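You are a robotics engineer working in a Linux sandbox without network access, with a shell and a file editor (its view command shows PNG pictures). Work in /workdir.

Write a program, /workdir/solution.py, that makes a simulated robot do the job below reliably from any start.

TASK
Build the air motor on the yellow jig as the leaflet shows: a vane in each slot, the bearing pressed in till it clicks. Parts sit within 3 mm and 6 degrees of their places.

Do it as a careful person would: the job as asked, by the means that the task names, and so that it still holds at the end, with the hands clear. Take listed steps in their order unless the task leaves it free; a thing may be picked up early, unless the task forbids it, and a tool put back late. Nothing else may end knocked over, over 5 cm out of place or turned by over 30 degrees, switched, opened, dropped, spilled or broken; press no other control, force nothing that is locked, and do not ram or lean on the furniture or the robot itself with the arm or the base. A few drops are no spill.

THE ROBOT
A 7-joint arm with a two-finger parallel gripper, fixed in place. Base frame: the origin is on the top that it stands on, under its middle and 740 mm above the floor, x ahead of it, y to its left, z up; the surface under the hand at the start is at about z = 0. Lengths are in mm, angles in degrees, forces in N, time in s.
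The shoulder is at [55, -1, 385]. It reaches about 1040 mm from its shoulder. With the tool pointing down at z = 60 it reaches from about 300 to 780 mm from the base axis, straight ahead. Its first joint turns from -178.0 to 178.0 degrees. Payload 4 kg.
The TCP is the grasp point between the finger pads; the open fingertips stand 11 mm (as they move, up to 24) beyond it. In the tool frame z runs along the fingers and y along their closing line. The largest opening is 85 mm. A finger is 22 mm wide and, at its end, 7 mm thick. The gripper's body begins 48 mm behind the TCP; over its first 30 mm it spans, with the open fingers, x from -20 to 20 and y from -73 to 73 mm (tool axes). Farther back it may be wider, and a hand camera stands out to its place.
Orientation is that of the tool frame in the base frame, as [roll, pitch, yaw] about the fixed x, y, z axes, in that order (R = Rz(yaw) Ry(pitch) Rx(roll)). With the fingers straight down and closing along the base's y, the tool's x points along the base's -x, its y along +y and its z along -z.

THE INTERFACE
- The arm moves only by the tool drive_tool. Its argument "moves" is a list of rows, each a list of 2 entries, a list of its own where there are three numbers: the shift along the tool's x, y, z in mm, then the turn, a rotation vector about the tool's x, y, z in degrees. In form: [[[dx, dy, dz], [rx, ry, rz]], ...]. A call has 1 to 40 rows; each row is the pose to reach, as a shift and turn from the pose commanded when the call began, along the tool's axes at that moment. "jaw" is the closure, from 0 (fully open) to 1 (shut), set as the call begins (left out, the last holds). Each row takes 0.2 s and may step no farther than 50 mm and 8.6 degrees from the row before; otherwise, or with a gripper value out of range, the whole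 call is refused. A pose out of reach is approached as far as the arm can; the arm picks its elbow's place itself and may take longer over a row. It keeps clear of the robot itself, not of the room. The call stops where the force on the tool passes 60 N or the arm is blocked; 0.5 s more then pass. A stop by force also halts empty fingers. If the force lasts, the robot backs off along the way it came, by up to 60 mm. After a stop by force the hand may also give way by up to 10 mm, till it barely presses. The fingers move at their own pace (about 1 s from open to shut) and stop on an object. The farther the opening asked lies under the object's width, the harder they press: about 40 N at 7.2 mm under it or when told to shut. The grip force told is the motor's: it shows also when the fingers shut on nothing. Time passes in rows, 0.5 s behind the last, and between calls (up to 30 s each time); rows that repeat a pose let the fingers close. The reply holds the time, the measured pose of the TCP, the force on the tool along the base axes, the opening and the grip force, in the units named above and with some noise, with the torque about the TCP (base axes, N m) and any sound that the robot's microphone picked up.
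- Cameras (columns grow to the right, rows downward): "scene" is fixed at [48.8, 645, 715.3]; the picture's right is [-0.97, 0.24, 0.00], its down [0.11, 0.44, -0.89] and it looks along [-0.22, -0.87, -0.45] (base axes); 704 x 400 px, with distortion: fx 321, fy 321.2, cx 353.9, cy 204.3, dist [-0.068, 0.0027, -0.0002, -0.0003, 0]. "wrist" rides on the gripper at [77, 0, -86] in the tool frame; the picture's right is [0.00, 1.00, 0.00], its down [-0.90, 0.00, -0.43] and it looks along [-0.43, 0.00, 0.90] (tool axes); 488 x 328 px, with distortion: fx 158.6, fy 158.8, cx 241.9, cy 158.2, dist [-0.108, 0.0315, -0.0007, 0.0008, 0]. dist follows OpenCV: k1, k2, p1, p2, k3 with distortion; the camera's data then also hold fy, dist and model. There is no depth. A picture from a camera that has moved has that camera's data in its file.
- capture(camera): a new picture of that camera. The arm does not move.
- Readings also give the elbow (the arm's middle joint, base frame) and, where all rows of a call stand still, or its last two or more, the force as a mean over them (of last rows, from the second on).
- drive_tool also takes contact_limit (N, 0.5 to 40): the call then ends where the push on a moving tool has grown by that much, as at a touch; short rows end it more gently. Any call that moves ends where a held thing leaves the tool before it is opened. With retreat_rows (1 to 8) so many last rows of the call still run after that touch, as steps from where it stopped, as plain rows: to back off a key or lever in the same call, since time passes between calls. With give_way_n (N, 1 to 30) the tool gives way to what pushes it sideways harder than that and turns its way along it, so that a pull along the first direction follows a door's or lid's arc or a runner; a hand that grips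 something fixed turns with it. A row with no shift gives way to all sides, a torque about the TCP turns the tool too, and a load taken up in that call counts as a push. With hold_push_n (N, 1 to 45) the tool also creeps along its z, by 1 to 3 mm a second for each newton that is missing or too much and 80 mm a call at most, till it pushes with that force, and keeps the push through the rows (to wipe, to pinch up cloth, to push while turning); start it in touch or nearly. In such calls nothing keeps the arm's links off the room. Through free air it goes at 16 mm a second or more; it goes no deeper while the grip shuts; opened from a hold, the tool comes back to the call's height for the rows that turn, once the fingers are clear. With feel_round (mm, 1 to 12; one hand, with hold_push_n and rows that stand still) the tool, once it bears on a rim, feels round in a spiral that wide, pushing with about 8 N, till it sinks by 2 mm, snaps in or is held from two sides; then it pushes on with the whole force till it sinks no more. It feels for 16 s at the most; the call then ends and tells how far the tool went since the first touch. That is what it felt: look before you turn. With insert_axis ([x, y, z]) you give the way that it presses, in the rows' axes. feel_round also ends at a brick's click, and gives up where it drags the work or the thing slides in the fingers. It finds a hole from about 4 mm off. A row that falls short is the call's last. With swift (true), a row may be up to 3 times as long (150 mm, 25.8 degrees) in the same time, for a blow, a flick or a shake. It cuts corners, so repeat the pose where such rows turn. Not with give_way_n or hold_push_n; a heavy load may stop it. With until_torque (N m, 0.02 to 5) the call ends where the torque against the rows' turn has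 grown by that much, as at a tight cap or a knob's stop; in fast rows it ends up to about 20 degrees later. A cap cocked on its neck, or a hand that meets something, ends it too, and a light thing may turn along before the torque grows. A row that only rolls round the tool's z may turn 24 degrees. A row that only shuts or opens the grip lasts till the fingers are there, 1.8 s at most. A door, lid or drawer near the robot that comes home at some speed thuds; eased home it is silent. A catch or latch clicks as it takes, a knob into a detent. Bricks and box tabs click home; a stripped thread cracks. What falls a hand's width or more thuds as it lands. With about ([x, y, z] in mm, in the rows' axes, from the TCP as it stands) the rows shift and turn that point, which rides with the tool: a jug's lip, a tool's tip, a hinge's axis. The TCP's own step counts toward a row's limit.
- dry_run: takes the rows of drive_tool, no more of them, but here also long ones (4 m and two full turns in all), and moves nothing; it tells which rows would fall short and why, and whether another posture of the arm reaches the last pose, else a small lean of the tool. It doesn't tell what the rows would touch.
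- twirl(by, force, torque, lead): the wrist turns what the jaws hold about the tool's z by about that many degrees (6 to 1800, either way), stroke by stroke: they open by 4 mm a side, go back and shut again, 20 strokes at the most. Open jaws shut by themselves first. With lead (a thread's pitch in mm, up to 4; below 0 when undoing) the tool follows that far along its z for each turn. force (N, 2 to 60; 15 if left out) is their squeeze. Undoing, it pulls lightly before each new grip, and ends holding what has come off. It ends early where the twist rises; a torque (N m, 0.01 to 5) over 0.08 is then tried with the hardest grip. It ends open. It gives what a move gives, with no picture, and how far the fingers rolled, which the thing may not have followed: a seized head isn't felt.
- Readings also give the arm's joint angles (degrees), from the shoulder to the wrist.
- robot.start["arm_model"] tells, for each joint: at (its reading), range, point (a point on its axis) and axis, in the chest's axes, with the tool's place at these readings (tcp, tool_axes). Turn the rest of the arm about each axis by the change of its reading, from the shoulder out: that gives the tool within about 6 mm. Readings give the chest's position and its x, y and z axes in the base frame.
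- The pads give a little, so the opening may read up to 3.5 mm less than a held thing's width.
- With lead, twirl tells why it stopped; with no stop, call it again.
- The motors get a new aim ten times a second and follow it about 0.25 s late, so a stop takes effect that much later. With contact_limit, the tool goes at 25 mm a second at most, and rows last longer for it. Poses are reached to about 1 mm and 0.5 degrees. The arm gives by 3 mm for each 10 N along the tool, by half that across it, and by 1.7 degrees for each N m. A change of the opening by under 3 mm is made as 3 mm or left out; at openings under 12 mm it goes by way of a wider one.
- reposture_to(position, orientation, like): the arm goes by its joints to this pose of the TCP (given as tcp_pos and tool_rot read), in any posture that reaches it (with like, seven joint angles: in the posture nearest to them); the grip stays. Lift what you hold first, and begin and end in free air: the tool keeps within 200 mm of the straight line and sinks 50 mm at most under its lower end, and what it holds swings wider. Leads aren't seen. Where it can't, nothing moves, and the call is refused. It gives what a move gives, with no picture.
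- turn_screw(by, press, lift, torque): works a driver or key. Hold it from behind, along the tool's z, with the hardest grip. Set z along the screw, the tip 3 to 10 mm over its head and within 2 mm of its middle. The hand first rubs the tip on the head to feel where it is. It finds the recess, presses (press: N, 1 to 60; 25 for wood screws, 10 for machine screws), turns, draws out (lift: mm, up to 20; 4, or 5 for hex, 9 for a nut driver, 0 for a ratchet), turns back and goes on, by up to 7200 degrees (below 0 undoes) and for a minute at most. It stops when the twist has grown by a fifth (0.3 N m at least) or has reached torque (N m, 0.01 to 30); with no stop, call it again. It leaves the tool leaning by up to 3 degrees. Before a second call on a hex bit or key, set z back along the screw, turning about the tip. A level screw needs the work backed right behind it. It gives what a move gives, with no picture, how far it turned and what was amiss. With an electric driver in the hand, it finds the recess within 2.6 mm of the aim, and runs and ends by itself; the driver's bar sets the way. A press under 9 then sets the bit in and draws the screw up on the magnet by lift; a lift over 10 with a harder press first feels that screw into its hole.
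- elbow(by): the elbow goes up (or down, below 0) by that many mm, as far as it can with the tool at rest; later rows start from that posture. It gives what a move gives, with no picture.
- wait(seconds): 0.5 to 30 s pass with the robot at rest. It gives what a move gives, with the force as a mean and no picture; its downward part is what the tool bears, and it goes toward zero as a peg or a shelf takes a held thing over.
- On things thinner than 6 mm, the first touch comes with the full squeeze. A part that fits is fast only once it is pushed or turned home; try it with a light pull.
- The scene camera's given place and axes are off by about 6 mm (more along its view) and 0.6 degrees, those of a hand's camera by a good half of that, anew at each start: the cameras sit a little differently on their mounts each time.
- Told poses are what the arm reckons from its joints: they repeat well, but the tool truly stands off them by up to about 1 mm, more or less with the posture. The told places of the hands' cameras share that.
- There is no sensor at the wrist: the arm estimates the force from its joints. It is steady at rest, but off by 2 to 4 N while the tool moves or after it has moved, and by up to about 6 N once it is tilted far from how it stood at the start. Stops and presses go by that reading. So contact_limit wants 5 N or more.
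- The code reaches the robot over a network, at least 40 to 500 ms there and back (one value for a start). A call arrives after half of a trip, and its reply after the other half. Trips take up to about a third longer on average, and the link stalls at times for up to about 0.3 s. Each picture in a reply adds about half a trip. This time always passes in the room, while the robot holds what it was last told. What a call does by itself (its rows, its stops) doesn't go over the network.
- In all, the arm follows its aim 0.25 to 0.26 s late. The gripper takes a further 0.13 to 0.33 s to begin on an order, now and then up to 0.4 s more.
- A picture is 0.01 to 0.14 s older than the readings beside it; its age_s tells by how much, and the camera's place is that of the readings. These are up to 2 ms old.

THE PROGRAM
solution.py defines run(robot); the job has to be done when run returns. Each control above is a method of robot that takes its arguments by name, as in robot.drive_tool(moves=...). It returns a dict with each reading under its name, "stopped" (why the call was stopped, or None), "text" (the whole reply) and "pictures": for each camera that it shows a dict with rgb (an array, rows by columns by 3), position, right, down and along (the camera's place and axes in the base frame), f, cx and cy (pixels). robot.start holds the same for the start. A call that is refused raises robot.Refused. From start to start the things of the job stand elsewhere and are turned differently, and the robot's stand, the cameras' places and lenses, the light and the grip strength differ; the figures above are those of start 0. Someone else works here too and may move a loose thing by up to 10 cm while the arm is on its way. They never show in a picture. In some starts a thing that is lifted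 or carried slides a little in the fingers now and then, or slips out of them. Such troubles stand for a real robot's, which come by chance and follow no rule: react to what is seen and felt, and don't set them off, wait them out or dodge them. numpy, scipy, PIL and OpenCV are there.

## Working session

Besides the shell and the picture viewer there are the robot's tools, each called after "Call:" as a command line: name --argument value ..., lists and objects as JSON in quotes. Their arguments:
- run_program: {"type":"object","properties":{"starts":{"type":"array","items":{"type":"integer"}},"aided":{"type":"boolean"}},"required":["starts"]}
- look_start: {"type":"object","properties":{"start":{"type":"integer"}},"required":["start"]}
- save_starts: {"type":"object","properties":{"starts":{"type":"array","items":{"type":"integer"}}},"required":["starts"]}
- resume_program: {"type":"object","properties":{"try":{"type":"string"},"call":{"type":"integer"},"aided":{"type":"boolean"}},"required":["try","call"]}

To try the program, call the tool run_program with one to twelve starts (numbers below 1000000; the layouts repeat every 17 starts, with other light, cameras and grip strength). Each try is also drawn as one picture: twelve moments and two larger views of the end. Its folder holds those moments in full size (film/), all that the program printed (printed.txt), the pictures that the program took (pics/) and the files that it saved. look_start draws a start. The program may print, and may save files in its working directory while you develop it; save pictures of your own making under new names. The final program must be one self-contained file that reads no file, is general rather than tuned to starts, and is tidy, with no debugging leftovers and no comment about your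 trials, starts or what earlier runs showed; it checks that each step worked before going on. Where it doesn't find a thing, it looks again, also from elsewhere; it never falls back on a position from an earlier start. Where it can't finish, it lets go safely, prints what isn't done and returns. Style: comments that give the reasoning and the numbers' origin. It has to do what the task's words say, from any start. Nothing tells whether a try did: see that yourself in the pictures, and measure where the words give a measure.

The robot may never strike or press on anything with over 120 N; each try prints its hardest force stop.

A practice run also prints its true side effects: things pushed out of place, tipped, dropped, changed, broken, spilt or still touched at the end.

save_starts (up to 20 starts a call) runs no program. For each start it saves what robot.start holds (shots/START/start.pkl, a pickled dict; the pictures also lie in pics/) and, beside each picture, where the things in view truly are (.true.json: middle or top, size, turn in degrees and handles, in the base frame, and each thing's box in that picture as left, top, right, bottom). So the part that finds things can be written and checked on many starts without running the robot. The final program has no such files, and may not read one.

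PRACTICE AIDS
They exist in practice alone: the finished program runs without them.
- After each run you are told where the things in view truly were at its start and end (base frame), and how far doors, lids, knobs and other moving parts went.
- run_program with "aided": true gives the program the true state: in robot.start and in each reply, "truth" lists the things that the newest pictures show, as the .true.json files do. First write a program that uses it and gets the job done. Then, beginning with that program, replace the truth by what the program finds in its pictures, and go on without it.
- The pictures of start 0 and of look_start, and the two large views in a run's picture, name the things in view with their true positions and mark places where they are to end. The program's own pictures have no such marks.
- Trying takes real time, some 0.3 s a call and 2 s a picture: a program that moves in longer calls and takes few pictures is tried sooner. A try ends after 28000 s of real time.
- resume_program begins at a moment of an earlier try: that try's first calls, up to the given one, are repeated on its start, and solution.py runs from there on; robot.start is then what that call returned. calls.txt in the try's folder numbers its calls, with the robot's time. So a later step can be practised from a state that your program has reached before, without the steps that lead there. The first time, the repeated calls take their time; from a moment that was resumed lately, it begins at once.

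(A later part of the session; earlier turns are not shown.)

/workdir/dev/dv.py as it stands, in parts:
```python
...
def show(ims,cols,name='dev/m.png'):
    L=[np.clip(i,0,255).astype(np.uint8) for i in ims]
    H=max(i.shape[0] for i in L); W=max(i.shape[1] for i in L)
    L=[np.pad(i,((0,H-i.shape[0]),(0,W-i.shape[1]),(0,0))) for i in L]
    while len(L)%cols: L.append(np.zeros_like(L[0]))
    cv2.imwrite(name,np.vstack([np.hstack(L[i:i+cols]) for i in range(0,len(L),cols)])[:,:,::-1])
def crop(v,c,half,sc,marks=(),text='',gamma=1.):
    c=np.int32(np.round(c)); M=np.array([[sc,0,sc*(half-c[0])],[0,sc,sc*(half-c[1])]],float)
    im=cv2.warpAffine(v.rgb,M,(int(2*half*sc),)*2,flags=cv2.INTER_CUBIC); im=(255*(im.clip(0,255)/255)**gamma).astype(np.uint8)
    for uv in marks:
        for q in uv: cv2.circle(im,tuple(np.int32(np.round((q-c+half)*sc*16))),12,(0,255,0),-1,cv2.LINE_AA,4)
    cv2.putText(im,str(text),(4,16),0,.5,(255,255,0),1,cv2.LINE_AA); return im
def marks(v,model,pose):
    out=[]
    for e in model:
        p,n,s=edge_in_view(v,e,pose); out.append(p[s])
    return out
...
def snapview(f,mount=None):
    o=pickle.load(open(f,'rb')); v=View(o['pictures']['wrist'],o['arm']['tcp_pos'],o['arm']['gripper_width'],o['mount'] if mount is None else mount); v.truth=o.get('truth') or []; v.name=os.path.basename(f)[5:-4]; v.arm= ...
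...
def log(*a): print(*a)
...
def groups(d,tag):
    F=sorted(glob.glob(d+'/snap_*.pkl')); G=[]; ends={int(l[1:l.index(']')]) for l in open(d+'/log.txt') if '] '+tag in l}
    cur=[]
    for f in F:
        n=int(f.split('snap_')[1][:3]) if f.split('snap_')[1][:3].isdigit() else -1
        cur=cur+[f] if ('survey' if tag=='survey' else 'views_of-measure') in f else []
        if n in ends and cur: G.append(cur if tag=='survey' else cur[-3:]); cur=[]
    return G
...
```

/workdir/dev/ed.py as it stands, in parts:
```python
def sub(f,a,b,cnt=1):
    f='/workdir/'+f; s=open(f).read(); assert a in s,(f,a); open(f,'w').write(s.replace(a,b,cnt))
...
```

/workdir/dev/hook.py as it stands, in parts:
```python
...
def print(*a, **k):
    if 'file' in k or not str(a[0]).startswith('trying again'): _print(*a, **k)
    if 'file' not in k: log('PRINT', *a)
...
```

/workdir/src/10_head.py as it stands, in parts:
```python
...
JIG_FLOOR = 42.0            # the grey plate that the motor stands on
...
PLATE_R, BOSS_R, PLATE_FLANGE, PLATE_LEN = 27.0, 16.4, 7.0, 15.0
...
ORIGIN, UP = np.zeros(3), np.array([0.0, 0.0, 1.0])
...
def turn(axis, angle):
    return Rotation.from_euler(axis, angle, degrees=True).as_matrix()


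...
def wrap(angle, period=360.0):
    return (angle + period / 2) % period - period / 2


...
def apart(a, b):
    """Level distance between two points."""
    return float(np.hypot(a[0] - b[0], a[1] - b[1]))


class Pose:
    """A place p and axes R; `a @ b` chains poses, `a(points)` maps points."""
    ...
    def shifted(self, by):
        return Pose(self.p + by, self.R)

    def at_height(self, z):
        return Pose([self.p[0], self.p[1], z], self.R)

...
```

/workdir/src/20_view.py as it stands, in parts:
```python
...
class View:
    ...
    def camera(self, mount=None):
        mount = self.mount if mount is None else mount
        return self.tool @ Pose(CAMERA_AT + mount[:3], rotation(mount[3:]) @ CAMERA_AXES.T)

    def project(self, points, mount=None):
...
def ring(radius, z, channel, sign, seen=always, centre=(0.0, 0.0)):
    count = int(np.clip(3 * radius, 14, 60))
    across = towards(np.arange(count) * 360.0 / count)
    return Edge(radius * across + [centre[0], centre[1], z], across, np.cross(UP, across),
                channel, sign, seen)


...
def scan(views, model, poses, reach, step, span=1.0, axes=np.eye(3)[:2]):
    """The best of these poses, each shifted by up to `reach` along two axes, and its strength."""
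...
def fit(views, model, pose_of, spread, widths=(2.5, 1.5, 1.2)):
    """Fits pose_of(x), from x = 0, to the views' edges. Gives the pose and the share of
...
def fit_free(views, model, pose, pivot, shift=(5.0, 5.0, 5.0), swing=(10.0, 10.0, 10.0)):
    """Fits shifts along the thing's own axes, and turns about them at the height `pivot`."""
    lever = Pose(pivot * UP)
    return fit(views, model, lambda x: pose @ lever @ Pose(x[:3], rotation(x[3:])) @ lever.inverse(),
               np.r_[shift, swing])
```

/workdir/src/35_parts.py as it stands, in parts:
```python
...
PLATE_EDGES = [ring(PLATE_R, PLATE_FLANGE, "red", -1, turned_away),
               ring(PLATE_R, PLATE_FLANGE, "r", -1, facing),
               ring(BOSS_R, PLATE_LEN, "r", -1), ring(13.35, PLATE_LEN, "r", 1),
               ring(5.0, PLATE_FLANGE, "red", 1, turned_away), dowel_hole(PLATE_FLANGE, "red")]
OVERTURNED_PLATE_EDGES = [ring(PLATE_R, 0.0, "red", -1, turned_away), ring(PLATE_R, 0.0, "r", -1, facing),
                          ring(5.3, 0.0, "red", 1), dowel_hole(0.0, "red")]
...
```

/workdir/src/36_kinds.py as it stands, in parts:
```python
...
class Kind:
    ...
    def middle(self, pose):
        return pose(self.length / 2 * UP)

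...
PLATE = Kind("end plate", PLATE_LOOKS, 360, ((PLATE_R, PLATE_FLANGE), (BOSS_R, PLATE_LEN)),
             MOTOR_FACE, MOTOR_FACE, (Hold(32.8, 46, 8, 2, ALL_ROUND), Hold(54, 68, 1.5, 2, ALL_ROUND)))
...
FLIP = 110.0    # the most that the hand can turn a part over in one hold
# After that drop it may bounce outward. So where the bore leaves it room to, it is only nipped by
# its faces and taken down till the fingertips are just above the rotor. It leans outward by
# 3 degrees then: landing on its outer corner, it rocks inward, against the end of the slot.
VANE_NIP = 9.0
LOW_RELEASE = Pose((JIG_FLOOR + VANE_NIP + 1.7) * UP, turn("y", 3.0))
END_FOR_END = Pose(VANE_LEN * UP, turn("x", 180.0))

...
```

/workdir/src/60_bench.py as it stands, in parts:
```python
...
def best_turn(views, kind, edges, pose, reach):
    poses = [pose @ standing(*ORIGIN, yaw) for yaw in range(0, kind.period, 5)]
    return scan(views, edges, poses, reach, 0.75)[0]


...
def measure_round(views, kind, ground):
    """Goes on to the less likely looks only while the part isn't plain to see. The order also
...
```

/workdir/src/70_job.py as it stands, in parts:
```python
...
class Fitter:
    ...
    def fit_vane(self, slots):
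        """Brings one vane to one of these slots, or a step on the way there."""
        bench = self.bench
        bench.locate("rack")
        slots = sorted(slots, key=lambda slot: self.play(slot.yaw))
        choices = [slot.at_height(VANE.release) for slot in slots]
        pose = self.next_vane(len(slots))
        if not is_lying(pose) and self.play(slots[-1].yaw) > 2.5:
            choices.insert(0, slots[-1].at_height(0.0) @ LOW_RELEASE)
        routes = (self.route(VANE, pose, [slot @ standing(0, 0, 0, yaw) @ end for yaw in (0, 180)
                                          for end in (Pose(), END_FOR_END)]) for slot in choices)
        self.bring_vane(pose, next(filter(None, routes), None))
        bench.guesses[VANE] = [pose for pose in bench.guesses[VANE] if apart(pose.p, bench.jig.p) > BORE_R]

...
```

```bash
cd /workdir && python3 - <<'E'
exec(open('dev/ed.py').read())
sub('src/36_kinds.py','''# After that drop it may bounce outward. So where the bore leaves it room to, it is only nipped by
# its faces and taken down till the fingertips are just above the rotor. It leans outward by
# 3 degrees then: landing on its outer corner, it rocks inward, against the end of the slot.
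VANE_NIP = 9.0
LOW_RELEASE = Pose((JIG_FLOOR + VANE_NIP + 1.7) * UP, turn("y", 3.0))
''','''# After that drop it may bounce outward. So where the bore leaves it room to, it is only nipped by
# its faces and taken down till the fingertips are just above the rotor. The pads need about
# 4.5 of it to hold on; the rest of the nip allows for the arm's error and a little sliding.
VANE_NIP = 7.0
LOW_RELEASE = JIG_FLOOR + VANE_NIP + 0.8
''')
sub('src/70_job.py','slots[-1].at_height(0.0) @ LOW_RELEASE','slots[-1].at_height(LOW_RELEASE)')
E
sed -n '/\[97\]/,$p' runs/036_start7/log.txt | cut -c1-220 | head -30; ls runs/036_start7 | grep snap | sed -n '96,104p'; cat dev/t33.py; cat dev/dv.py
```

```text
[97]   hold first share 0.83 shift [ 0.2  0.8 -0. ] turn [-0.  0.  0.] | true-est [ 0.2 -0.5  0.5] yaw -2 tilt 0
[97] DROP at end-motor
[97] PRINT trying again: dropped
[99] measure end plate [ 456.6 -252.6   93.7] -33.9 share 0.53 tilt 152 roll 13 | true-est [3.4 2.6 5.3] yaw 179 tilt 30 [0.24, 0.29, 0.25, 0.23, 0.49, 0.28, 0.53]
[101] measure end plate [ 460.2 -251.2  102.7] -78.7 share 0.39 tilt 29 roll 9 | true-est [-0.2  1.2 -3.7] yaw -136 tilt 30 [0.26, 0.21, 0.24, 0.23, 0.39, 0.16, 0.17]
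[103] measure end plate [ 361.7 -407.3   15.5] -8.4 share 0.02  | true-est [ 98.3 157.3  83.5] yaw 153 tilt 30 [0.01, 0.01, 0.01, 0.02, -0.07, 0.02, -0.1]
[111] survey {'end plate': [0.44, 0.43], 'bearing': [0.46, 0.26], 'vane': [0.47, 0.46], 'rack': [0.8, 0.21], 'block': [0.84, 0.47]}
[113] measure end plate [ 713.6 -456.2   15.5] 16.0 share 0.26 tilt 180 roll 0 | true-est [-253.6  206.2   83.5] yaw 129 tilt 30 [0.23, 0.24, 0.2, 0.23, 0.15, 0.26, 0.17]
[115] measure end plate [ 554.7 -399.    15.5] 179.8 share 0.20  | true-est [-94.7 149.   83.5] yaw -35 tilt 30 [0.18, 0.18, 0.2, 0.2, 0.16, 0.17, 0.15]
[117] measure end plate [ 467.4 -295.    -0.1] -91.9 share 0.23 tilt 180 roll 0 | true-est [-7.4 45.  99.1] yaw -123 tilt 30 [0.18, 0.23, 0.18, 0.22, 0.11, 0.23, 0.09]
[126] survey {'end plate': [0.43, 0.43], 'bearing': [0.52, 0.23], 'vane': [0.52, 0.44], 'rack': [0.8, 0.25], 'block': [0.72, 0.46]}
[128] measure end plate [ 552.7 -399.4    7.5] -31.9 share 0.25 tilt 180 roll 0 | true-est [-92.7 149.4  91.5] yaw 177 tilt 30 [0.21, 0.2, 0.18, 0.21, 0.15, 0.25, 0.12]
[130] measure end plate [ 436.  -212.1   15.5] -76.2 share 0.23  | true-est [ 23.  -38.9  83.5] yaw -141 tilt 29 [0.2, 0.23, 0.23, 0.12, 0.12, 0.2, 0.14]
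[132] measure end plate [ 709.9 -464.4   15.5] -162.8 share 0.21  | true-est [-250.9  213.4   83.5] yaw -54 tilt 29 [0.21, 0.21, 0.19, 0.19, 0.1, 0.21, 0.18]
[132] PRINT Stopped: can't find the end plate. Not done: end plate, bearing, pressing the bearing in.
snap_096_views_of-measure.pkl
snap_097_look_at_hold-take.pkl
snap_098_views_of-measure.pkl
snap_099_views_of-measure.pkl
snap_100_views_of-measure.pkl
snap_101_views_of-measure.pkl
snap_102_views_of-measure.pkl
snap_103_views_of-measure.pkl
snap_104_look_down_on-survey.pkl
exec(open('/workdir/dev/dv.py').read())
C=odd_cases()
for d,ns,c in (('025_start3',(80,81),(199.1,-409.2)),('026_start4',(66,67),(486.4,-39.3)),('026_start6',(45,46),(334.6,-158.4))):
    V=[snapview(glob.glob(f'runs/{d}/snap_{n:03d}*')[0]) for n in ns]; C.append((d,PLATE,V,dict(centre=np.r_[c,7.5],tilt=180,yaw=0)))
rng=np.random.default_rng(0)
for i,(d,k,V,t) in enumerate(C):
    if not t['tilt']: continue
    c=np.array(t['centre'],float); t0=time.time()
    if k is ROTOR and t['tilt']==90:
        c=max((c+s*30*towards(t['yaw']+a) for s in(-1,1) for a in (0,90)),key=lambda p:np.nanmean([v.values('grey',p[None]+4*UP) for v in V]))
    F=measure_round(V[:2],k,np.r_[c[:2]+rng.uniform(-7,7,2),0])
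    print(i,k.name,'tilt',t['tilt'],['%.2f e%.1f t%.0f'%(s,np.linalg.norm(k.middle(p)-t['centre']),np.degrees(np.arccos(p.R[2,2].clip(-1,1)))) for p,s in [max(F[:3],key=lambda f:f[1])]+F[3:]],'%.0fs'%(time.time()-t0),flush=True)
import glob,pickle,json,time,sys,os
exec(''.join(open(f).read() for f in sorted(glob.glob('/workdir/src/[1-8]*.py'))))
np.set_printoptions(suppress=True,linewidth=200)
def old(d,n,mount=np.zeros(6)):
    o=pickle.load(open(f'{d}/snap_{n}.pkl','rb')); return View(o['pictures']['wrist'],o['arm']['tcp_pos'],o['arm']['gripper_width'],mount)
def startview(s):
    o=pickle.load(open(f'shots/{s}/start.pkl','rb')); return View(o['pictures']['wrist'],o['tcp_pos'],o['gripper_width'],np.zeros(6))
def show(ims,cols,name='dev/m.png'):
    L=[np.clip(i,0,255).astype(np.uint8) for i in ims]
    H=max(i.shape[0] for i in L); W=max(i.shape[1] for i in L)
    L=[np.pad(i,((0,H-i.shape[0]),(0,W-i.shape[1]),(0,0))) for i in L]
    while len(L)%cols: L.append(np.zeros_like(L[0]))
    cv2.imwrite(name,np.vstack([np.hstack(L[i:i+cols]) for i in range(0,len(L),cols)])[:,:,::-1])
def crop(v,c,half,sc,marks=(),text='',gamma=1.):
    c=np.int32(np.round(c)); M=np.array([[sc,0,sc*(half-c[0])],[0,sc,sc*(half-c[1])]],float)
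    im=cv2.warpAffine(v.rgb,M,(int(2*half*sc),)*2,flags=cv2.INTER_CUBIC); im=(255*(im.clip(0,255)/255)**gamma).astype(np.uint8)
    for uv in marks:
        for q in uv: cv2.circle(im,tuple(np.int32(np.round((q-c+half)*sc*16))),12,(0,255,0),-1,cv2.LINE_AA,4)
    cv2.putText(im,str(text),(4,16),0,.5,(255,255,0),1,cv2.LINE_AA); return im
def marks(v,model,pose):
    out=[]
    for e in model:
        p,n,s=edge_in_view(v,e,pose); out.append(p[s])
    return out
def ortho(v,pose,half,res):
    g=np.arange(-half,half+1e-6,res); X,Y=np.meshgrid(g,-g)
    uv=v.project(pose(np.stack([X,Y,0*X],-1))).astype(np.float32); return cv2.remap(v.rgb,uv[...,0],uv[...,1],cv2.INTER_CUBIC)
def snapview(f,mount=None):
    o=pickle.load(open(f,'rb')); v=View(o['pictures']['wrist'],o['arm']['tcp_pos'],o['arm']['gripper_width'],o['mount'] if mount is None else mount); v.truth=o.get('truth') or []; v.name=os.path.basename(f)[5:-4]; v.arm=o['arm']; return v
class Data:
    def __init__(s,n):
        s.n=n; s.d=[d for d in glob.glob(f'runs/01[123]_start{n}')][0]
        p,y,s.mount=pickle.load(open(s.d+'/jig.pkl','rb')); s.jig=standing(*p,y)
        s.survey=[snapview(f) for f in sorted(glob.glob(s.d+'/snap_*survey.pkl'))]
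        s.T={}; s.vanes={}
        for v in s.survey:
            for t in v.truth:
                if t['name']=='fibre vane': s.vanes[tuple(t['centre'])]=t
                else: s.T[t['name']]=t
    def close(s,k): return [snapview(f) for f in sorted(glob.glob(s.d+f'/snap_{k}[0-9].pkl'))]
    def calib(s): return [snapview(f,s.mount) for f in sorted(glob.glob(s.d+'/snap_*measure_jig.pkl'))]
NAME=dict(R='slotted rotor',C='motor cylinder',E='end plate',B='rotor bearing',V='vane rack',K='rotor block',L='leaflet')

def log(*a): print(*a)
def truth(*a): return ''
import re
def run_jig(d):
    l=[l for l in open(d+'/log.txt') if '] jig ' in l][0]; m=re.search(r'jig \[([^\]]*)\] (\S+)',l)
    J=standing(*map(float,m[1].split()),float(m[2]))
    for f in sorted(glob.glob(d+'/snap_*survey.pkl'))[:8]:
        for t in pickle.load(open(f,'rb')).get('truth') or []:
            if t['name']=='leaflet': return J if J.inverse()(t['centre'])[1]>0 else standing(*J.p,J.yaw+180)
def groups(d,tag):
    F=sorted(glob.glob(d+'/snap_*.pkl')); G=[]; ends={int(l[1:l.index(']')]) for l in open(d+'/log.txt') if '] '+tag in l}
    cur=[]
    for f in F:
        n=int(f.split('snap_')[1][:3]) if f.split('snap_')[1][:3].isdigit() else -1
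        cur=cur+[f] if ('survey' if tag=='survey' else 'views_of-measure') in f else []
        if n in ends and cur: G.append(cur if tag=='survey' else cur[-3:]); cur=[]
    return G
def things(V):
    T={}; vanes=[]
    for v in V:
        for t in v.truth:
            if t['name']=='fibre vane':
                if not any(np.linalg.norm(np.subtract(t['centre'],u['centre']))<2 for u in vanes): vanes.append(t)
            else: T[t['name']]=t
    return T,vanes
KINDS={k.name:k for k in (ROTOR,CYLINDER,PLATE,BEARING,VANE)}
TN={'rotor': 'slotted rotor', 'cylinder': 'motor cylinder', 'end plate': 'end plate', 'bearing': 'rotor bearing', 'vane': 'fibre vane'}
def odd_cases(pat='runs/027_*'):
    out=[]
    for d in sorted(glob.glob(pat)):
        for l in open(d+'/log.txt'):
            m=re.match(r'\[(\d+)\] CASE ([a-z ]+) \[.*\] (\d+) (\d+)',l)
            if m and int(m[4]):
                V=[snapview(glob.glob(f'{d}/snap_{n:03d}*')[0]) for n in range(int(m[1])-int(m[4])+1,int(m[1])+1)]
                T=[t for v in V for t in v.truth if t['name']==TN[m[2]]]
                if T: out.append((d[9:],KINDS[m[2]],V,T[0]))
    return out
```

View /workdir/runs/036_start7/film.png

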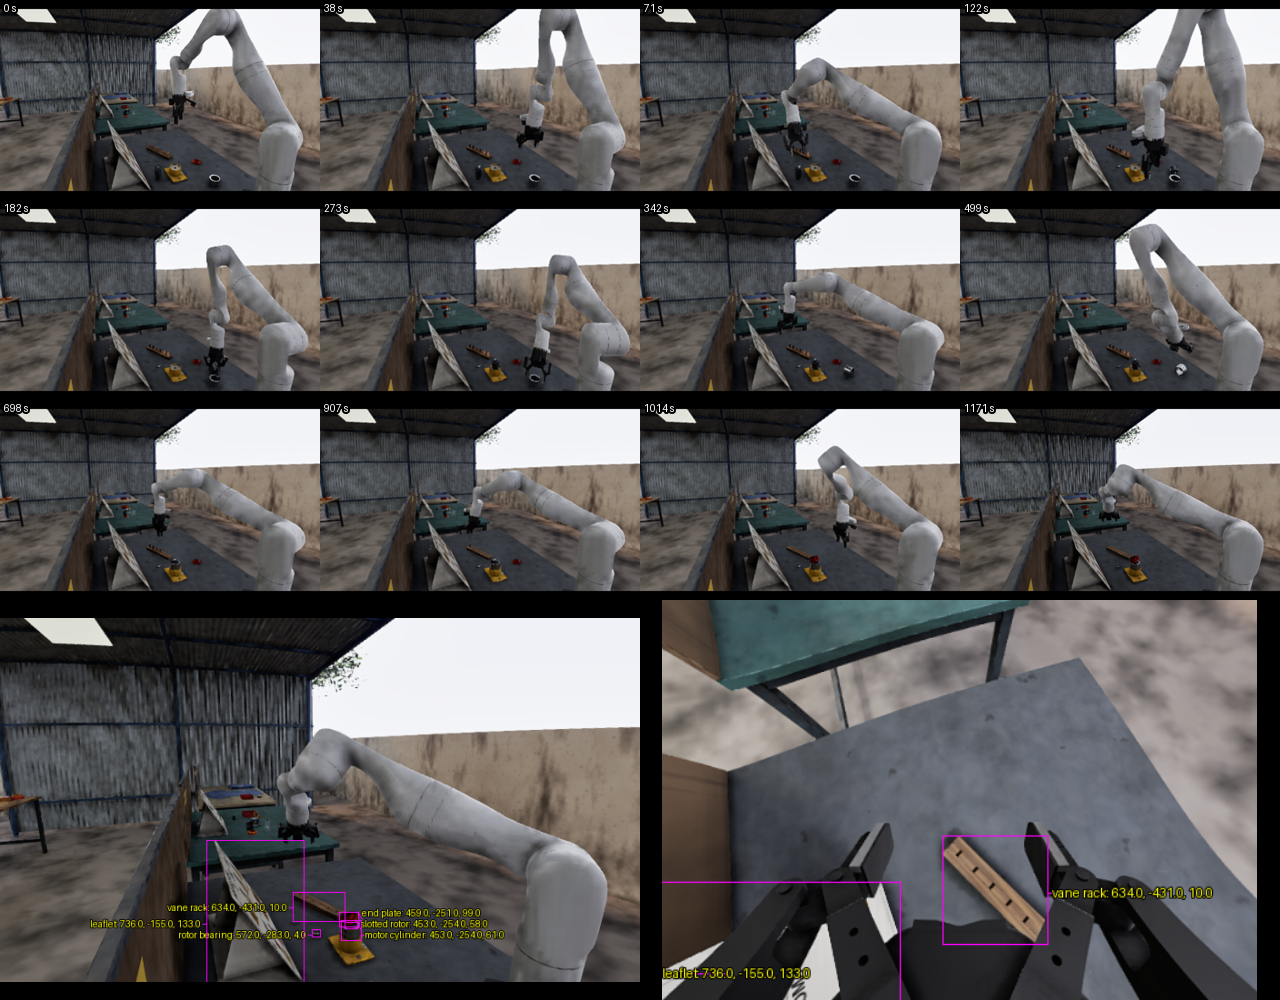

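```bash
cd /workdir && cat > dev/t42.py <<'E'
exec(open('/workdir/dev/dv.py').read())
d='runs/036_start7'
ims=[]
for ns in ((98,99),(100,101)):
    V=[snapview(glob.glob(f'{d}/snap_{n:03d}*')[0]) for n in ns]
    t=[t for v in V for t in v.truth if t['name']=='end plate'][0]; print(t)
    c=np.array(t['centre'],float)
    poses=[Pose(c,turn('z',a)@turn('y',30)@turn('z',b))@Pose(-7.5*UP) for a in range(0,360,10) for b in (0,)]
    p,s=scan(V,PLATE_EDGES,poses,2,1,span=1.5); p=best_turn(V,PLATE,PLATE_EDGES,p,1.5)
    p,sh=fit_free(V,PLATE_EDGES,p,10.); print('from truth',PLATE.middle(p).round(1),sh,np.degrees(np.arccos(p.R[2,2])))
    for e in PLATE_EDGES: print('  ',e.channel,e.sign,'%.2f'%fit(V,[e],lambda x:p.shifted(x),(.01,.01,.01))[1])
    for v in V:
        ims+= [crop(v,v.project(c),40,4),crop(v,v.project(c),40,4,marks(v,PLATE_EDGES,p))]
show(ims,4)
E
python3 dev/t42.py
```

```text
{'name': 'end plate', 'centre': [460.0, -250.0, 99.0], 'size': [54.0, 54.0, 15.0], 'yaw': 145.0, 'tilt': 30, 'foot_top_z': [74.0, 124.0]}
from truth [ 459.7 -250.7  100.5] 0.6403508771929824 28.151941637843098
   red -1 0.70
   r -1 0.58
   r -1 0.69
   r 1 0.56
   red 1 0.12
   red 1 0.25
{'name': 'end plate', 'centre': [460.0, -250.0, 99.0], 'size': [54.0, 54.0, 15.0], 'yaw': 145.0, 'tilt': 30, 'foot_top_z': [74.0, 124.0]}
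from truth [ 459.6 -250.4  100.5] 0.6578947368421053 27.571323059715997
   red -1 0.80
   r -1 0.48
   r -1 0.68
   r 1 0.70
   red 1 0.17
   red 1 0.13
```

View /workdir/dev/m.png

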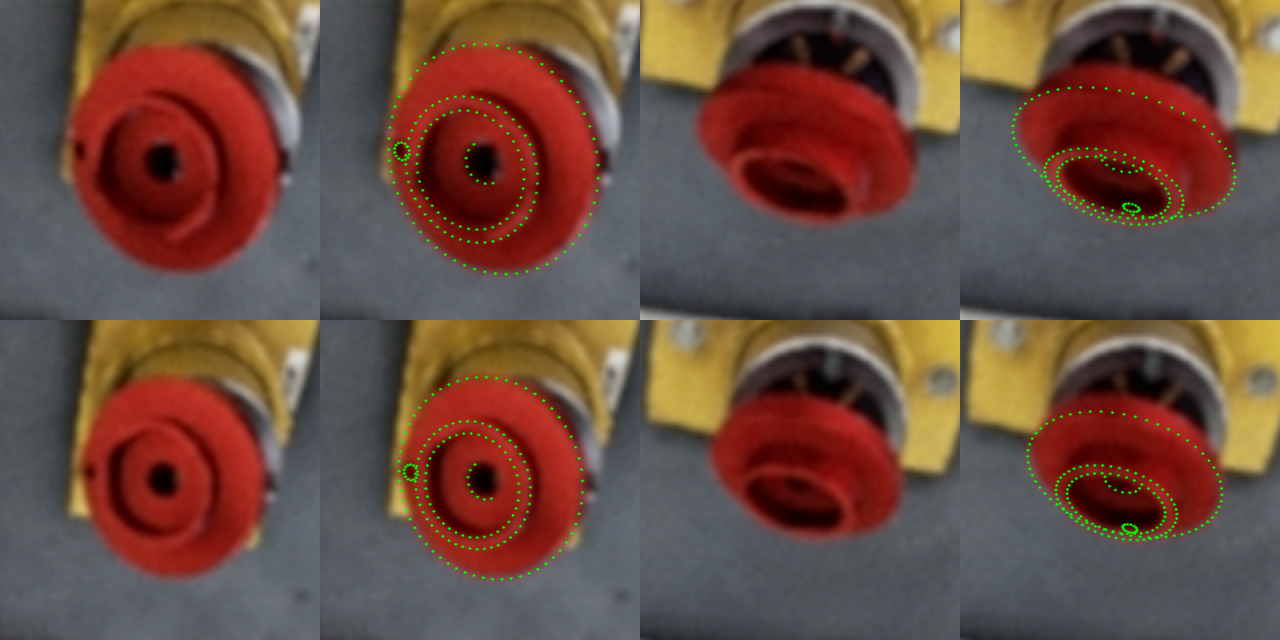

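```bash
cd /workdir && cat > dev/t43.py <<'E'
exec(open('/workdir/dev/dv.py').read())
C=[]
for d in sorted(glob.glob('runs/036_*')+glob.glob('runs/032_start[0-3]')+['runs/025_start3','runs/026_start4','runs/026_start6']):
    for G in groups(d,'measure end plate'):
        V=[snapview(f) for f in G[-2:]]
        T=[t for v in V for t in v.truth if t['name']=='end plate']
        if not T: continue
        cam=[v.camera() for v in V]
        l=[l for l in open(d+'/log.txt') if l.startswith('[%d] measure end'%int(V[-1].name[:3]))][0]
        p=np.array(re.search(r'plate \[(.*?)\]',l)[1].split(),float)
        C.append((d[5:]+' '+V[-1].name[:3],V,T[0],p))
base=list(PLATE_EDGES); baseo=list(OVERTURNED_PLATE_EDGES)
rng=np.random.default_rng(0)
for name,V,t,p in C:
    c=np.array(t['centre'],float); near=apart(c,p)<20
    g=np.r_[(c if near else p)[:2]+rng.uniform(-5,5,2),80 if c[2]>70 and near else 0]; out=[]
    for var in (0,1):
        PLATE_EDGES[:]=base+[ring(PLATE_R,0.0,'red',-1,facing)]*var
        OVERTURNED_PLATE_EDGES[:]=baseo+[ring(PLATE_R,PLATE_FLANGE,'red',-1,facing)]*var
        q,s=max(measure_round(V,PLATE,g),key=lambda f:f[1])
        out.append('%.2f e%s t%.0f y%.0f'%(s,(c-PLATE.middle(q)).round(1),np.degrees(np.arccos(q.R[2,2].clip(-1,1))),wrap(t['yaw']-q.yaw)))
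    print(name,'z',c[2],'tilt',t['tilt'],'near' if near else 'FAR',' | '.join(out),flush=True)
E
timeout 570 python3 dev/t43.py
```

```text
025_start3 068 z 8.0 tilt 0 near 0.91 e[ 0.1 -0.3  0.5] t0 y1 | 0.84 e[ 0.1 -0.4  0.5] t0 y1
025_start3 071 z 8.0 tilt 180 FAR 0.06 e[-83.3   4.3  -7.5] t0 y1 | 0.07 e[-80.8   6.5 -13.6] t0 y-179
025_start3 081 z 8.0 tilt 180 near 0.90 e[-0.1  0.1  0.5] t180 y0 | 0.78 e[-0.1  0.1  0.5] t180 y0
025_start3 083 z 8.0 tilt 180 FAR 0.21 e[43.3 80.2 -7.5] t0 y21 | 0.18 e[38.9 79.6  0.5] t0 y51
025_start3 085 z 8.0 tilt 180 FAR 0.29 e[ 16.5 390.8  -7.5] t0 y156 | 0.31 e[ 16.4 391.2  -7.5] t0 y166
025_start3 096 z 8.0 tilt 180 near 0.89 e[-0.3  0.2  0.5] t180 y0 | 0.77 e[-0.2  0.1  0.5] t180 y0
025_start3 098 z 8.0 tilt 180 FAR 0.26 e[ 15.5 389.9   0.5] t0 y165 | 0.28 e[ 15.6 389.1  -3.1] t0 y168
025_start3 100 z 8.0 tilt 180 FAR 0.21 e[40.6 80.8 -3.1] t0 y50 | 0.22 e[28.8 80.   7.9] t180 y20
026_start4 018 z 8.0 tilt 0 near 0.94 e[-0.   0.8  0.5] t0 y1 | 0.87 e[-0.   0.7  0.5] t0 y1
026_start4 031 z 8.0 tilt 0 near 0.96 e[-0.5  0.7  0.5] t0 y1 | 0.88 e[-0.5  0.7  0.5] t0 y1
026_start4 035 z 8.0 tilt 0 near 0.92 e[ 0.3 -0.   0.5] t0 y0 | 0.84 e[ 0.3 -0.   0.5] t0 y0
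026_start4 039 z 8.0 tilt 0 near 0.93 e[-0.   0.4  0.5] t0 y1 | 0.86 e[0.  0.4 0.5] t0 y0
026_start4 051 z 8.0 tilt 0 near 0.92 e[-0.2  0.1  0.5] t0 y-0 | 0.84 e[-0.2  0.1  0.5] t0 y-0
026_start4 055 z 8.0 tilt 0 near 0.93 e[0.1 0.2 0.5] t0 y-0 | 0.85 e[0.1 0.2 0.5] t0 y-0
026_start6 018 z 8.0 tilt 0 near 0.85 e[ 0.5 -0.8  0.5] t0 y-0 | 0.85 e[ 0.6 -0.8  0.5] t0 y-0
026_start6 022 z 8.0 tilt 0 near 0.86 e[-0.1 -1.1  0.5] t0 y0 | 0.85 e[-0.1 -1.1  0.5] t0 y0
026_start6 034 z 8.0 tilt 0 near 0.82 e[-0.2 -1.4  0.5] t0 y-1 | 0.81 e[-0.1 -1.5  0.5] t0 y-1
032_start0 062 z 8.0 tilt 0 near 0.88 e[-0.4  0.2  0.5] t0 y-0 | 0.82 e[-0.4  0.2  0.5] t0 y0
032_start0 065 z 88.0 tilt 0 near 0.79 e[0.2 0.2 0.6] t0 y-1 | 0.73 e[0.1 0.1 0.6] t0 y-1
032_start1 054 z 8.0 tilt 0 near 0.90 e[0.3 0.4 0.5] t0 y-1 | 0.86 e[0.3 0.4 0.5] t0 y-1
032_start1 057 z 8.0 tilt 180 FAR 0.28 e[  23.7 -140.2  -27.4] t180 y2 | 0.26 e[  34.1 -113.1    0.5] t0 y103
032_start1 059 z 8.0 tilt 180 FAR 0.25 e[  42.5 -109.8   -3.6] t0 y-99 | 0.30 e[  47.4 -124.3    0.5] t0 y138
032_start1 061 z 8.0 tilt 180 FAR 0.01 e[-47.8 172.4  -3.8] t0 y141 | 0.01 e[-39.6 177.9   0.5] t0 y-24
032_start1 071 z 8.0 tilt 180 near 0.93 e[0.3 0.4 0.5] t180 y-1 | 0.82 e[0.3 0.3 0.5] t180 y-1
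032_start1 073 z 8.0 tilt 0 near 0.89 e[0.7 0.3 0.5] t0 y1 | 0.87 e[0.6 0.2 0.5] t0 y1
032_start1 076 z 88.0 tilt 0 near 0.85 e[ 0.8 -0.3  0.9] t0 y1 | 0.79 e[ 0.8 -0.3  0.9] t0 y1
032_start2 054 z 8.0 tilt 0 near 0.88 e[0.8 0.2 0.5] t0 y1 | 0.83 e[0.8 0.1 0.5] t0 y1
032_start2 057 z 88.0 tilt 0 near 0.84 e[0.5 0.8 0.2] t0 y0 | 0.76 e[0.5 0.7 0.2] t0 y0
032_start3 068 z 8.0 tilt 0 near 0.95 e[ 0.3 -0.1  0.5] t0 y1 | 0.88 e[ 0.3 -0.2  0.5] t0 y1
032_start3 071 z 88.0 tilt 0 near 0.83 e[-0.2  0.2 -0.4] t0 y1 | 0.77 e[-0.2  0.2 -0.3] t0 y1
036_start0 109 z 88.0 tilt 0 near 0.78 e[ 0.4  0.2 -0.1] t0 y2 | 0.74 e[ 0.5  0.2 -0.1] t0 y2
036_start10 089 z 8.0 tilt 0 near 0.95 e[-0.  -0.7  0.5] t0 y-0 | 0.88 e[-0.  -0.7  0.5] t0 y-1
036_start10 092 z 8.0 tilt 180 FAR 0.28 e[-56.7  81.4   0.5] t0 y63 | 0.27 e[-56.6  81.5   0.5] t0 y65
036_start10 094 z 8.0 tilt 180 FAR 0.31 e[-67.   83.2 -18.3] t0 y-78 | 0.26 e[-67.   83.3 -17.1] t0 y178
036_start10 096 z 8.0 tilt 180 FAR 0.02 e[-223.1   85.3  -26.8] t0 y-102 | 0.02 e[-220.9   84.8  -23.7] t0 y-111
036_start10 106 z 8.0 tilt 180 near 0.95 e[ 0.4 -0.1  0.5] t180 y-1 | 0.83 e[ 0.4 -0.2  0.5] t180 y-2
036_start10 108 z 8.0 tilt 0 near 0.94 e[ 0.3 -0.3  0.5] t0 y1 | 0.93 e[ 0.3 -0.2  0.5] t0 y1
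036_start10 118 z 8.0 tilt 0 near 0.90 e[ 0.6 -1.   0.5] t0 y-0 | 0.84 e[ 0.6 -1.1  0.5] t0 y-0
036_start10 121 z 88.0 tilt 0 near 0.87 e[ 0.7 -0.8  0.1] t0 y3 | 0.82 e[ 0.7 -0.8  0.1] t0 y3
036_start12 088 z 8.0 tilt 0 near 0.90 e[1.4 0.4 0.5] t0 y1 | 0.83 e[1.4 0.4 0.5] t0 y1
036_start12 091 z 8.0 tilt 0 FAR 0.03 e[-206.7   44.4    5.5] t180 y5 | 0.03 e[-210.9   42.9    5.3] t180 y-128
036_start12 101 z 8.0 tilt 0 near 0.92 e[0.9 0.3 0.5] t0 y1 | 0.85 e[0.9 0.2 0.5] t0 y1
036_start12 104 z 88.0 tilt 0 near 0.76 e[0.8 1.  0. ] t0 y2 | 0.71 e[0.8 1.  0.1] t0 y2
036_start13 087 z 8.0 tilt 0 near 0.79 e[-0.5 -0.4  0.5] t0 y-0 | 0.76 e[-0.5 -0.5  0.5] t0 y-1
036_start13 090 z 15.0 tilt 16 FAR 0.25 e[-47.4  38.9 -25.2] t0 y-46 | 0.19 e[-58.9  48.2  -0.5] t0 y17
036_start13 092 z 15.0 tilt 16 FAR 0.23 e[-57.   22.7  -0.5] t0 y-6 | 0.22 e[-56.8  22.7  -0.5] t0 y-7
036_start13 094 z 15.0 tilt 16 FAR 0.03 e[-81.3 379.1   7.5] t0 y7 | 0.03 e[-81.3 379.1   7.5] t0 y7
036_start13 104 z 15.0 tilt 16 near 0.66 e[ 0.2 -0.6  1.3] t14 y-0 | 0.61 e[ 0.3 -0.6  1.3] t14 y-1
036_start13 106 z 8.0 tilt 0 near 0.84 e[ 0.  -1.   0.5] t0 y0 | 0.80 e[ 0.  -1.   0.5] t0 y0
036_start13 109 z 88.0 tilt 0 near 0.85 e[0.1 0.  0.3] t0 y3 | 0.78 e[0.1 0.  0.3] t0 y3
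036_start2 087 z 8.0 tilt 0 near 0.90 e[0.5 0.4 0.5] t0 y1 | 0.82 e[0.5 0.4 0.5] t0 y1
036_start2 090 z 8.0 tilt 0 FAR 0.03 e[-131.6  -15.     0.5] t0 y-163 | 0.02 e[-142.3   -7.8   12.5] t0 y-138
036_start2 100 z 8.0 tilt 0 near 0.85 e[0.3 0.5 0.5] t0 y-3 | 0.78 e[0.3 0.5 0.5] t0 y-2
036_start2 103 z 88.0 tilt 0 near 0.86 e[0.2 0.  0.2] t0 y2 | 0.79 e[0.3 0.  0.2] t0 y2
036_start5 083 z 8.0 tilt 0 near 0.96 e[-1.1  0.8  0.5] t0 y-0 | 0.89 e[-1.   0.8  0.5] t0 y-0
036_start5 086 z 8.0 tilt 180 FAR 0.27 e[ 56.4 144.    0.5] t0 y-104 | 0.25 e[ 55.3 145.2  -7.5] t0 y103
036_start5 088 z 8.0 tilt 180 FAR 0.33 e[ 63.8 132.   -7.5] t0 y99 | 0.31 e[ 62.1 134.    0.5] t0 y-46
036_start5 090 z 8.0 tilt 180 FAR 0.01 e[139.3 244.2  -7.5] t0 y-158 | 0.01 e[137.2 261.5 -27.4] t0 y81
036_start5 100 z 8.0 tilt 180 near 0.97 e[-1.3  0.4  0.5] t180 y1 | 0.82 e[-1.3  0.4  0.5] t180 y1
036_start5 102 z 8.0 tilt 0 near 0.86 e[-0.7  0.7  0.5] t0 y2 | 0.84 e[-0.6  0.6  0.5] t0 y2
036_start5 112 z 8.0 tilt 0 near 0.90 e[-0.7  0.4  0.5] t0 y2 | 0.84 e[-0.7  0.4  0.5] t0 y2
036_start5 115 z 88.0 tilt 0 near 0.85 e[-0.7  0.1  0.3] t0 y1 | 0.79 e[-0.8  0.1  0.3] t0 y0
036_start7 096 z 8.0 tilt 0 near 0.79 e[1.  0.3 0.5] t0 y-2 | 0.73 e[1.  0.2 0.5] t0 y-2
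036_start7 099 z 99.0 tilt 30 near 0.51 e[3.5 2.5 5.4] t152 y179 | 0.47 e[ 0.1  0.8 -1.9] t27 y-146
```

```bash
cd /workdir && grep -n "VANE_NIP\|LOW_RELEASE" src/*.py && grep -h "measure end plate" runs/03[0-6]_*/log.txt runs/028_*/log.txt | awk '{print}' | grep -o "share.*" | grep -v "\[[0-9.]*, [0-9.]*, [0-9.]*\]$" | sort -r | cut -c1-170 | head -30; echo; echo chance fits by kind; python3 - <<'E'
import glob,re
import numpy as np
out={}
for f in glob.glob('/workdir/runs/0[23]*/log.txt'):
    if int(f.split('/')[3][:3])<28: continue
    for l in open(f):
        m=re.search(r'measure ([a-z ]+) \[.*share (\S+).*true-est \[(.*?)\]',l)
        if m:
            e=np.linalg.norm(np.array(m[3].split(),float)); out.setdefault((m[1],e<4),[]).append(float(m[2]))
for k in sorted(out): v=sorted(out[k]); print(k,len(v),v[:7] if k[1] else v[-7:])
E
```

```text
src/36_kinds.py:63:VANE_NIP = 7.0
src/36_kinds.py:64:LOW_RELEASE = JIG_FLOOR + VANE_NIP + 0.8
src/36_kinds.py:89:    height = VANE_LEN - VANE_NIP + tip_reach(VANE_THICK)
src/70_job.py:353:            choices.insert(0, slots[-1].at_height(LOW_RELEASE))
share 0.97 tilt 180 roll 0 | true-est [-1.3  0.4  0.5] yaw 1 tilt 180 [0.48, 0.48, 0.48, 0.48, 0.38, 0.97, 0.88]
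share 0.95 tilt 180 roll 0 | true-est [ 0.4 -0.1  0.5] yaw -1 tilt 180 [0.46, 0.46, 0.47, 0.46, 0.36, 0.95, 0.87]
share 0.93 tilt 180 roll 0 | true-est [0.3 0.4 0.5] yaw -1 tilt 180 [0.46, 0.46, 0.46, 0.46, 0.37, 0.93, 0.83]
share 0.91  | true-est [ 0.2 -0.3  0.5] yaw 1 tilt 0 [0.91]
share 0.90  | true-est [0.3 0.6 0.5] yaw -0 tilt 0 [0.9]
share 0.89  | true-est [0.7 0.3 0.5] yaw 1 tilt 0 [0.41, 0.25, 0.26, 0.89, 0.33]
share 0.88  | true-est [-0.   0.1  0.3] yaw 2 tilt 0 [0.88]
share 0.88  | true-est [ 0.3 -0.1  0.5] yaw 1 tilt 0 [0.88]
share 0.88  | true-est [ 0.  -0.4  0.5] yaw 0 tilt 0 [0.88]
share 0.85  | true-est [ 0.3 -0.2  0.8] yaw 2 tilt 0 [0.85]
share 0.85  | true-est [ 0.2 -0.3  0.1] yaw 1 tilt 0 [0.85]
share 0.82  | true-est [ 0.5 -0.3  0.3] yaw 2 tilt 0 [0.82]
share 0.82  | true-est [ 0.3 -0.9  0.5] yaw -0 tilt 0 [0.82]
share 0.81  | true-est [0.9 0.3 0.6] yaw 2 tilt 0 [0.81]
share 0.66 tilt 14 roll 14 | true-est [ 0.2 -0.6  1.3] yaw -0 tilt 16 [0.38, 0.44, 0.45, 0.44, 0.66]
share 0.53 tilt 152 roll 13 | true-est [3.4 2.6 5.3] yaw 179 tilt 30 [0.24, 0.29, 0.25, 0.23, 0.49, 0.28, 0.53]
share 0.43  | true-est [ 1.4 -4.4 -7.5] yaw -40 tilt 0 [0.14, 0.14, 0.22, 0.43, 0.29, 0.28, 0.27]
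share 0.39 tilt 29 roll 9 | true-est [-0.2  1.2 -3.7] yaw -136 tilt 30 [0.26, 0.21, 0.24, 0.23, 0.39, 0.16, 0.17]
share 0.30  | true-est [ 43.8 132.6 -81.7] yaw -166 tilt 180 [0.25, 0.3, 0.23, 0.23, 0.21, 0.2, 0.09]
share 0.30  | true-est [  1.    2.8 -14.8] yaw -6 tilt 0 [0.17, 0.15, 0.11, 0.3, 0.23, 0.12, 0.08]
share 0.29  | true-est [  28.4 -126.3  -81.6] yaw 18 tilt 180 [0.28, 0.29, 0.22, 0.23, 0.14, 0.27, 0.17]
share 0.26 tilt 180 roll 0 | true-est [-67.3  40.6 -78.4] yaw -80 tilt 16 [0.21, 0.22, 0.23, 0.25, 0.16, 0.26, 0.2]
share 0.26 tilt 180 roll 0 | true-est [-253.6  206.2   83.5] yaw 129 tilt 30 [0.23, 0.24, 0.2, 0.23, 0.15, 0.26, 0.17]
share 0.26  | true-est [-71.3  96.  -80.5] yaw -63 tilt 180 [0.26, 0.26, 0.2, 0.22, 0.17, 0.17, 0.07]
share 0.26  | true-est [  34.4 -120.8 -100.4] yaw 3 tilt 180 [0.26, 0.12, 0.12, 0.18, 0.14, 0.21, 0.16]
share 0.25 tilt 180 roll 0 | true-est [-92.7 149.4  91.5] yaw 177 tilt 30 [0.21, 0.2, 0.18, 0.21, 0.15, 0.25, 0.12]
share 0.25  | true-est [-69.2  37.4 -95.7] yaw 84 tilt 16 [0.25, 0.18, 0.21, 0.24, 0.16, 0.24, 0.19]
share 0.23 tilt 180 roll 0 | true-est [-7.4 45.  99.1] yaw -123 tilt 30 [0.18, 0.23, 0.18, 0.22, 0.11, 0.23, 0.09]
share 0.23  | true-est [ 23.  -38.9  83.5] yaw -141 tilt 29 [0.2, 0.23, 0.23, 0.12, 0.12, 0.2, 0.14]
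share 0.21  | true-est [-250.9  213.4   83.5] yaw -54 tilt 29 [0.21, 0.21, 0.19, 0.19, 0.1, 0.21, 0.18]

chance fits by kind
('bearing', np.False_) 7 [0.04, 0.07, 0.15, 0.37, 0.37, 0.43, 0.43]
('bearing', np.True_) 55 [0.82, 0.87, 0.87, 0.88, 0.88, 0.89, 0.9]
('cylinder', np.False_) 22 [0.4, 0.4, 0.42, 0.42, 0.47, 0.47, 0.52]
('cylinder', np.True_) 86 [0.74, 0.81, 0.81, 0.82, 0.83, 0.83, 0.83]
('end plate', np.False_) 25 [0.26, 0.26, 0.29, 0.3, 0.3, 0.43, 0.53]
('end plate', np.True_) 63 [0.39, 0.66, 0.76, 0.77, 0.79, 0.79, 0.79]
('rotor', np.False_) 25 [0.31, 0.32, 0.32, 0.35, 0.4, 0.4, 0.43]
('rotor', np.True_) 98 [0.46, 0.6, 0.6, 0.61, 0.63, 0.63, 0.64]
('vane', np.False_) 201 [0.55, 0.55, 0.56, 0.56, 0.57, 0.64, 0.76]
('vane', np.True_) 27 [0.58, 0.83, 0.88, 0.89, 0.9, 0.9, 0.92]
```

```bash
cd /workdir && cat dev/e17.py; cat dev/ed.py; cat dev/sum2.py; grep -h "DROP" runs/036_*/log.txt | cut -d' ' -f2- | sort | uniq -c
```

```text
# drops each round part once, in an odd state, and lets the program recover
import random
_bring = Fitter.bring
def _bring2(self, kind, pose, route):
    a, B = self.arm, self.bench
    if not hasattr(self, 'rng'): self.rng = random.Random(int(B.jig.p[0] * 1000)); self.did = set()
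    rng = self.rng
    if kind is VANE or kind in self.did: return _bring(self, kind, pose, route)
    self.did.add(kind)
    mode = rng.choice(['tumble', 'tumble', 'edge', 'motor'] if kind is not BEARING else ['edge', 'motor'])
    if mode == 'tumble':
        spot, rise, tilt = B.free_spot(B.jig([rng.uniform(-150, 150), rng.uniform(-200, 100), 0])), 25, 103 if kind is PLATE else 85
    elif mode == 'edge':
        spot, rise, tilt = B.jig([rng.choice([-1, 1]) * rng.uniform(68, 80), rng.uniform(-35, 35), 0]), 30, 0
    else:
        spot, rise, tilt = B.jig(rng.uniform(3, 16) * towards(rng.uniform(0, 360))), 62 if kind is ROTOR else 105, 0
        if kind is ROTOR: spot = B.jig([rng.uniform(-10, 10), rng.uniform(3, 12), 0])
    goals = []
    for yaw in range(0, 360, 30):
        for spin in range(0, 360, 30):
            g = standing(0, 0, 0, yaw) @ Pose(R=turn('y', tilt)) @ standing(0, 0, 0, spin); g = g.shifted(spot - kind.middle(g))
            goals.append(g.shifted((rise - kind.hull(g)[:, 2].min()) * UP))
    rng.shuffle(goals)
    r = plan(grips_on(kind, pose), pose, goals[:60], B.solids(without=pose))
    if not r: log('DROP at none'); return _bring(self, kind, pose, route)
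    self.take(kind, pose, r[0]); self.carry(r[1]); a.lower(r[1] @ self.held.inverse())
    log('DROP at %s-%s' % (kind.name[:3], mode)); a.jaws(r[0].opening); self.back_out()
    raise Trouble('dropped')
Fitter.bring = _bring2
def sub(f,a,b,cnt=1):
    f='/workdir/'+f; s=open(f).read(); assert a in s,(f,a); open(f,'w').write(s.replace(a,b,cnt))
def between(f,a,b,new):
    f='/workdir/'+f; s=open(f).read(); i=s.index(a); j=s.index(b,i) if b else len(s); open(f,'w').write(s[:i]+new+s[j:])
import sys,glob,re
for d in sorted(glob.glob(f'runs/{sys.argv[1]}_*')):
    o=[]
    for l in open(d+'/log.txt'):
        if 'PRINT' in l:
            s=l.split('PRINT')[1].strip().replace('trying again: ','!').replace('the ','')[:30]
            if 'dropped' not in s: o.append(s)
        elif 'DROP' in l: o.append('\n    '+l[:l.index(']')+1]+'DROP '+l.split(' at ')[1].strip())
        elif 'left the tool' in l: o.append('SLIP')
        elif re.search(r'\] measure (rotor|cyl|end|bear)',l):
            m=re.search(r'measure (\S)[a-z ]*\[([^\]]*)\] \S+ share (\S+) (tilt \d+)?',l); t=re.search(r'true-est \[([^\]]*)\] yaw (\S+) tilt (\d+)',l)
            if float(m[3])<.58: o.append('-%s'%m[3][1:]+('(e%.0f t%s)'%(sum(float(x)**2 for x in t[1].split())**.5,t[3]) if t and sum(float(x)**2 for x in t[1].split())<25**2 else '')); continue
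            o.append('%s(z%.0f %s %s%s)'%(m[1].upper(),float(m[2].split()[2]),m[3][1:],(m[4] or '').replace('tilt ','t'),' e%.0f/t%s'%(sum(float(x)**2 for x in t[1].split())**.5,t[3]) if t else ''))
        elif '] set_in' in l and float(re.search(r'left (\S+)',l)[1])>2.5: o.append('x')
        elif 'survey {' in l: o.append('S')
        elif re.search(r'\] turn -?\d',l): o.append('T'+l.split()[2])
    print(d[5:],' '.join(o)[:int(sys.argv[2]) if len(sys.argv)>2 else 900])
      2 DROP at bea-edge
      4 DROP at bea-motor
      1 DROP at cyl-edge
      6 DROP at cyl-tumble
      1 DROP at end-edge
      3 DROP at end-motor
      4 DROP at end-tumble
      2 DROP at rot-motor
      6 DROP at rot-tumble
```

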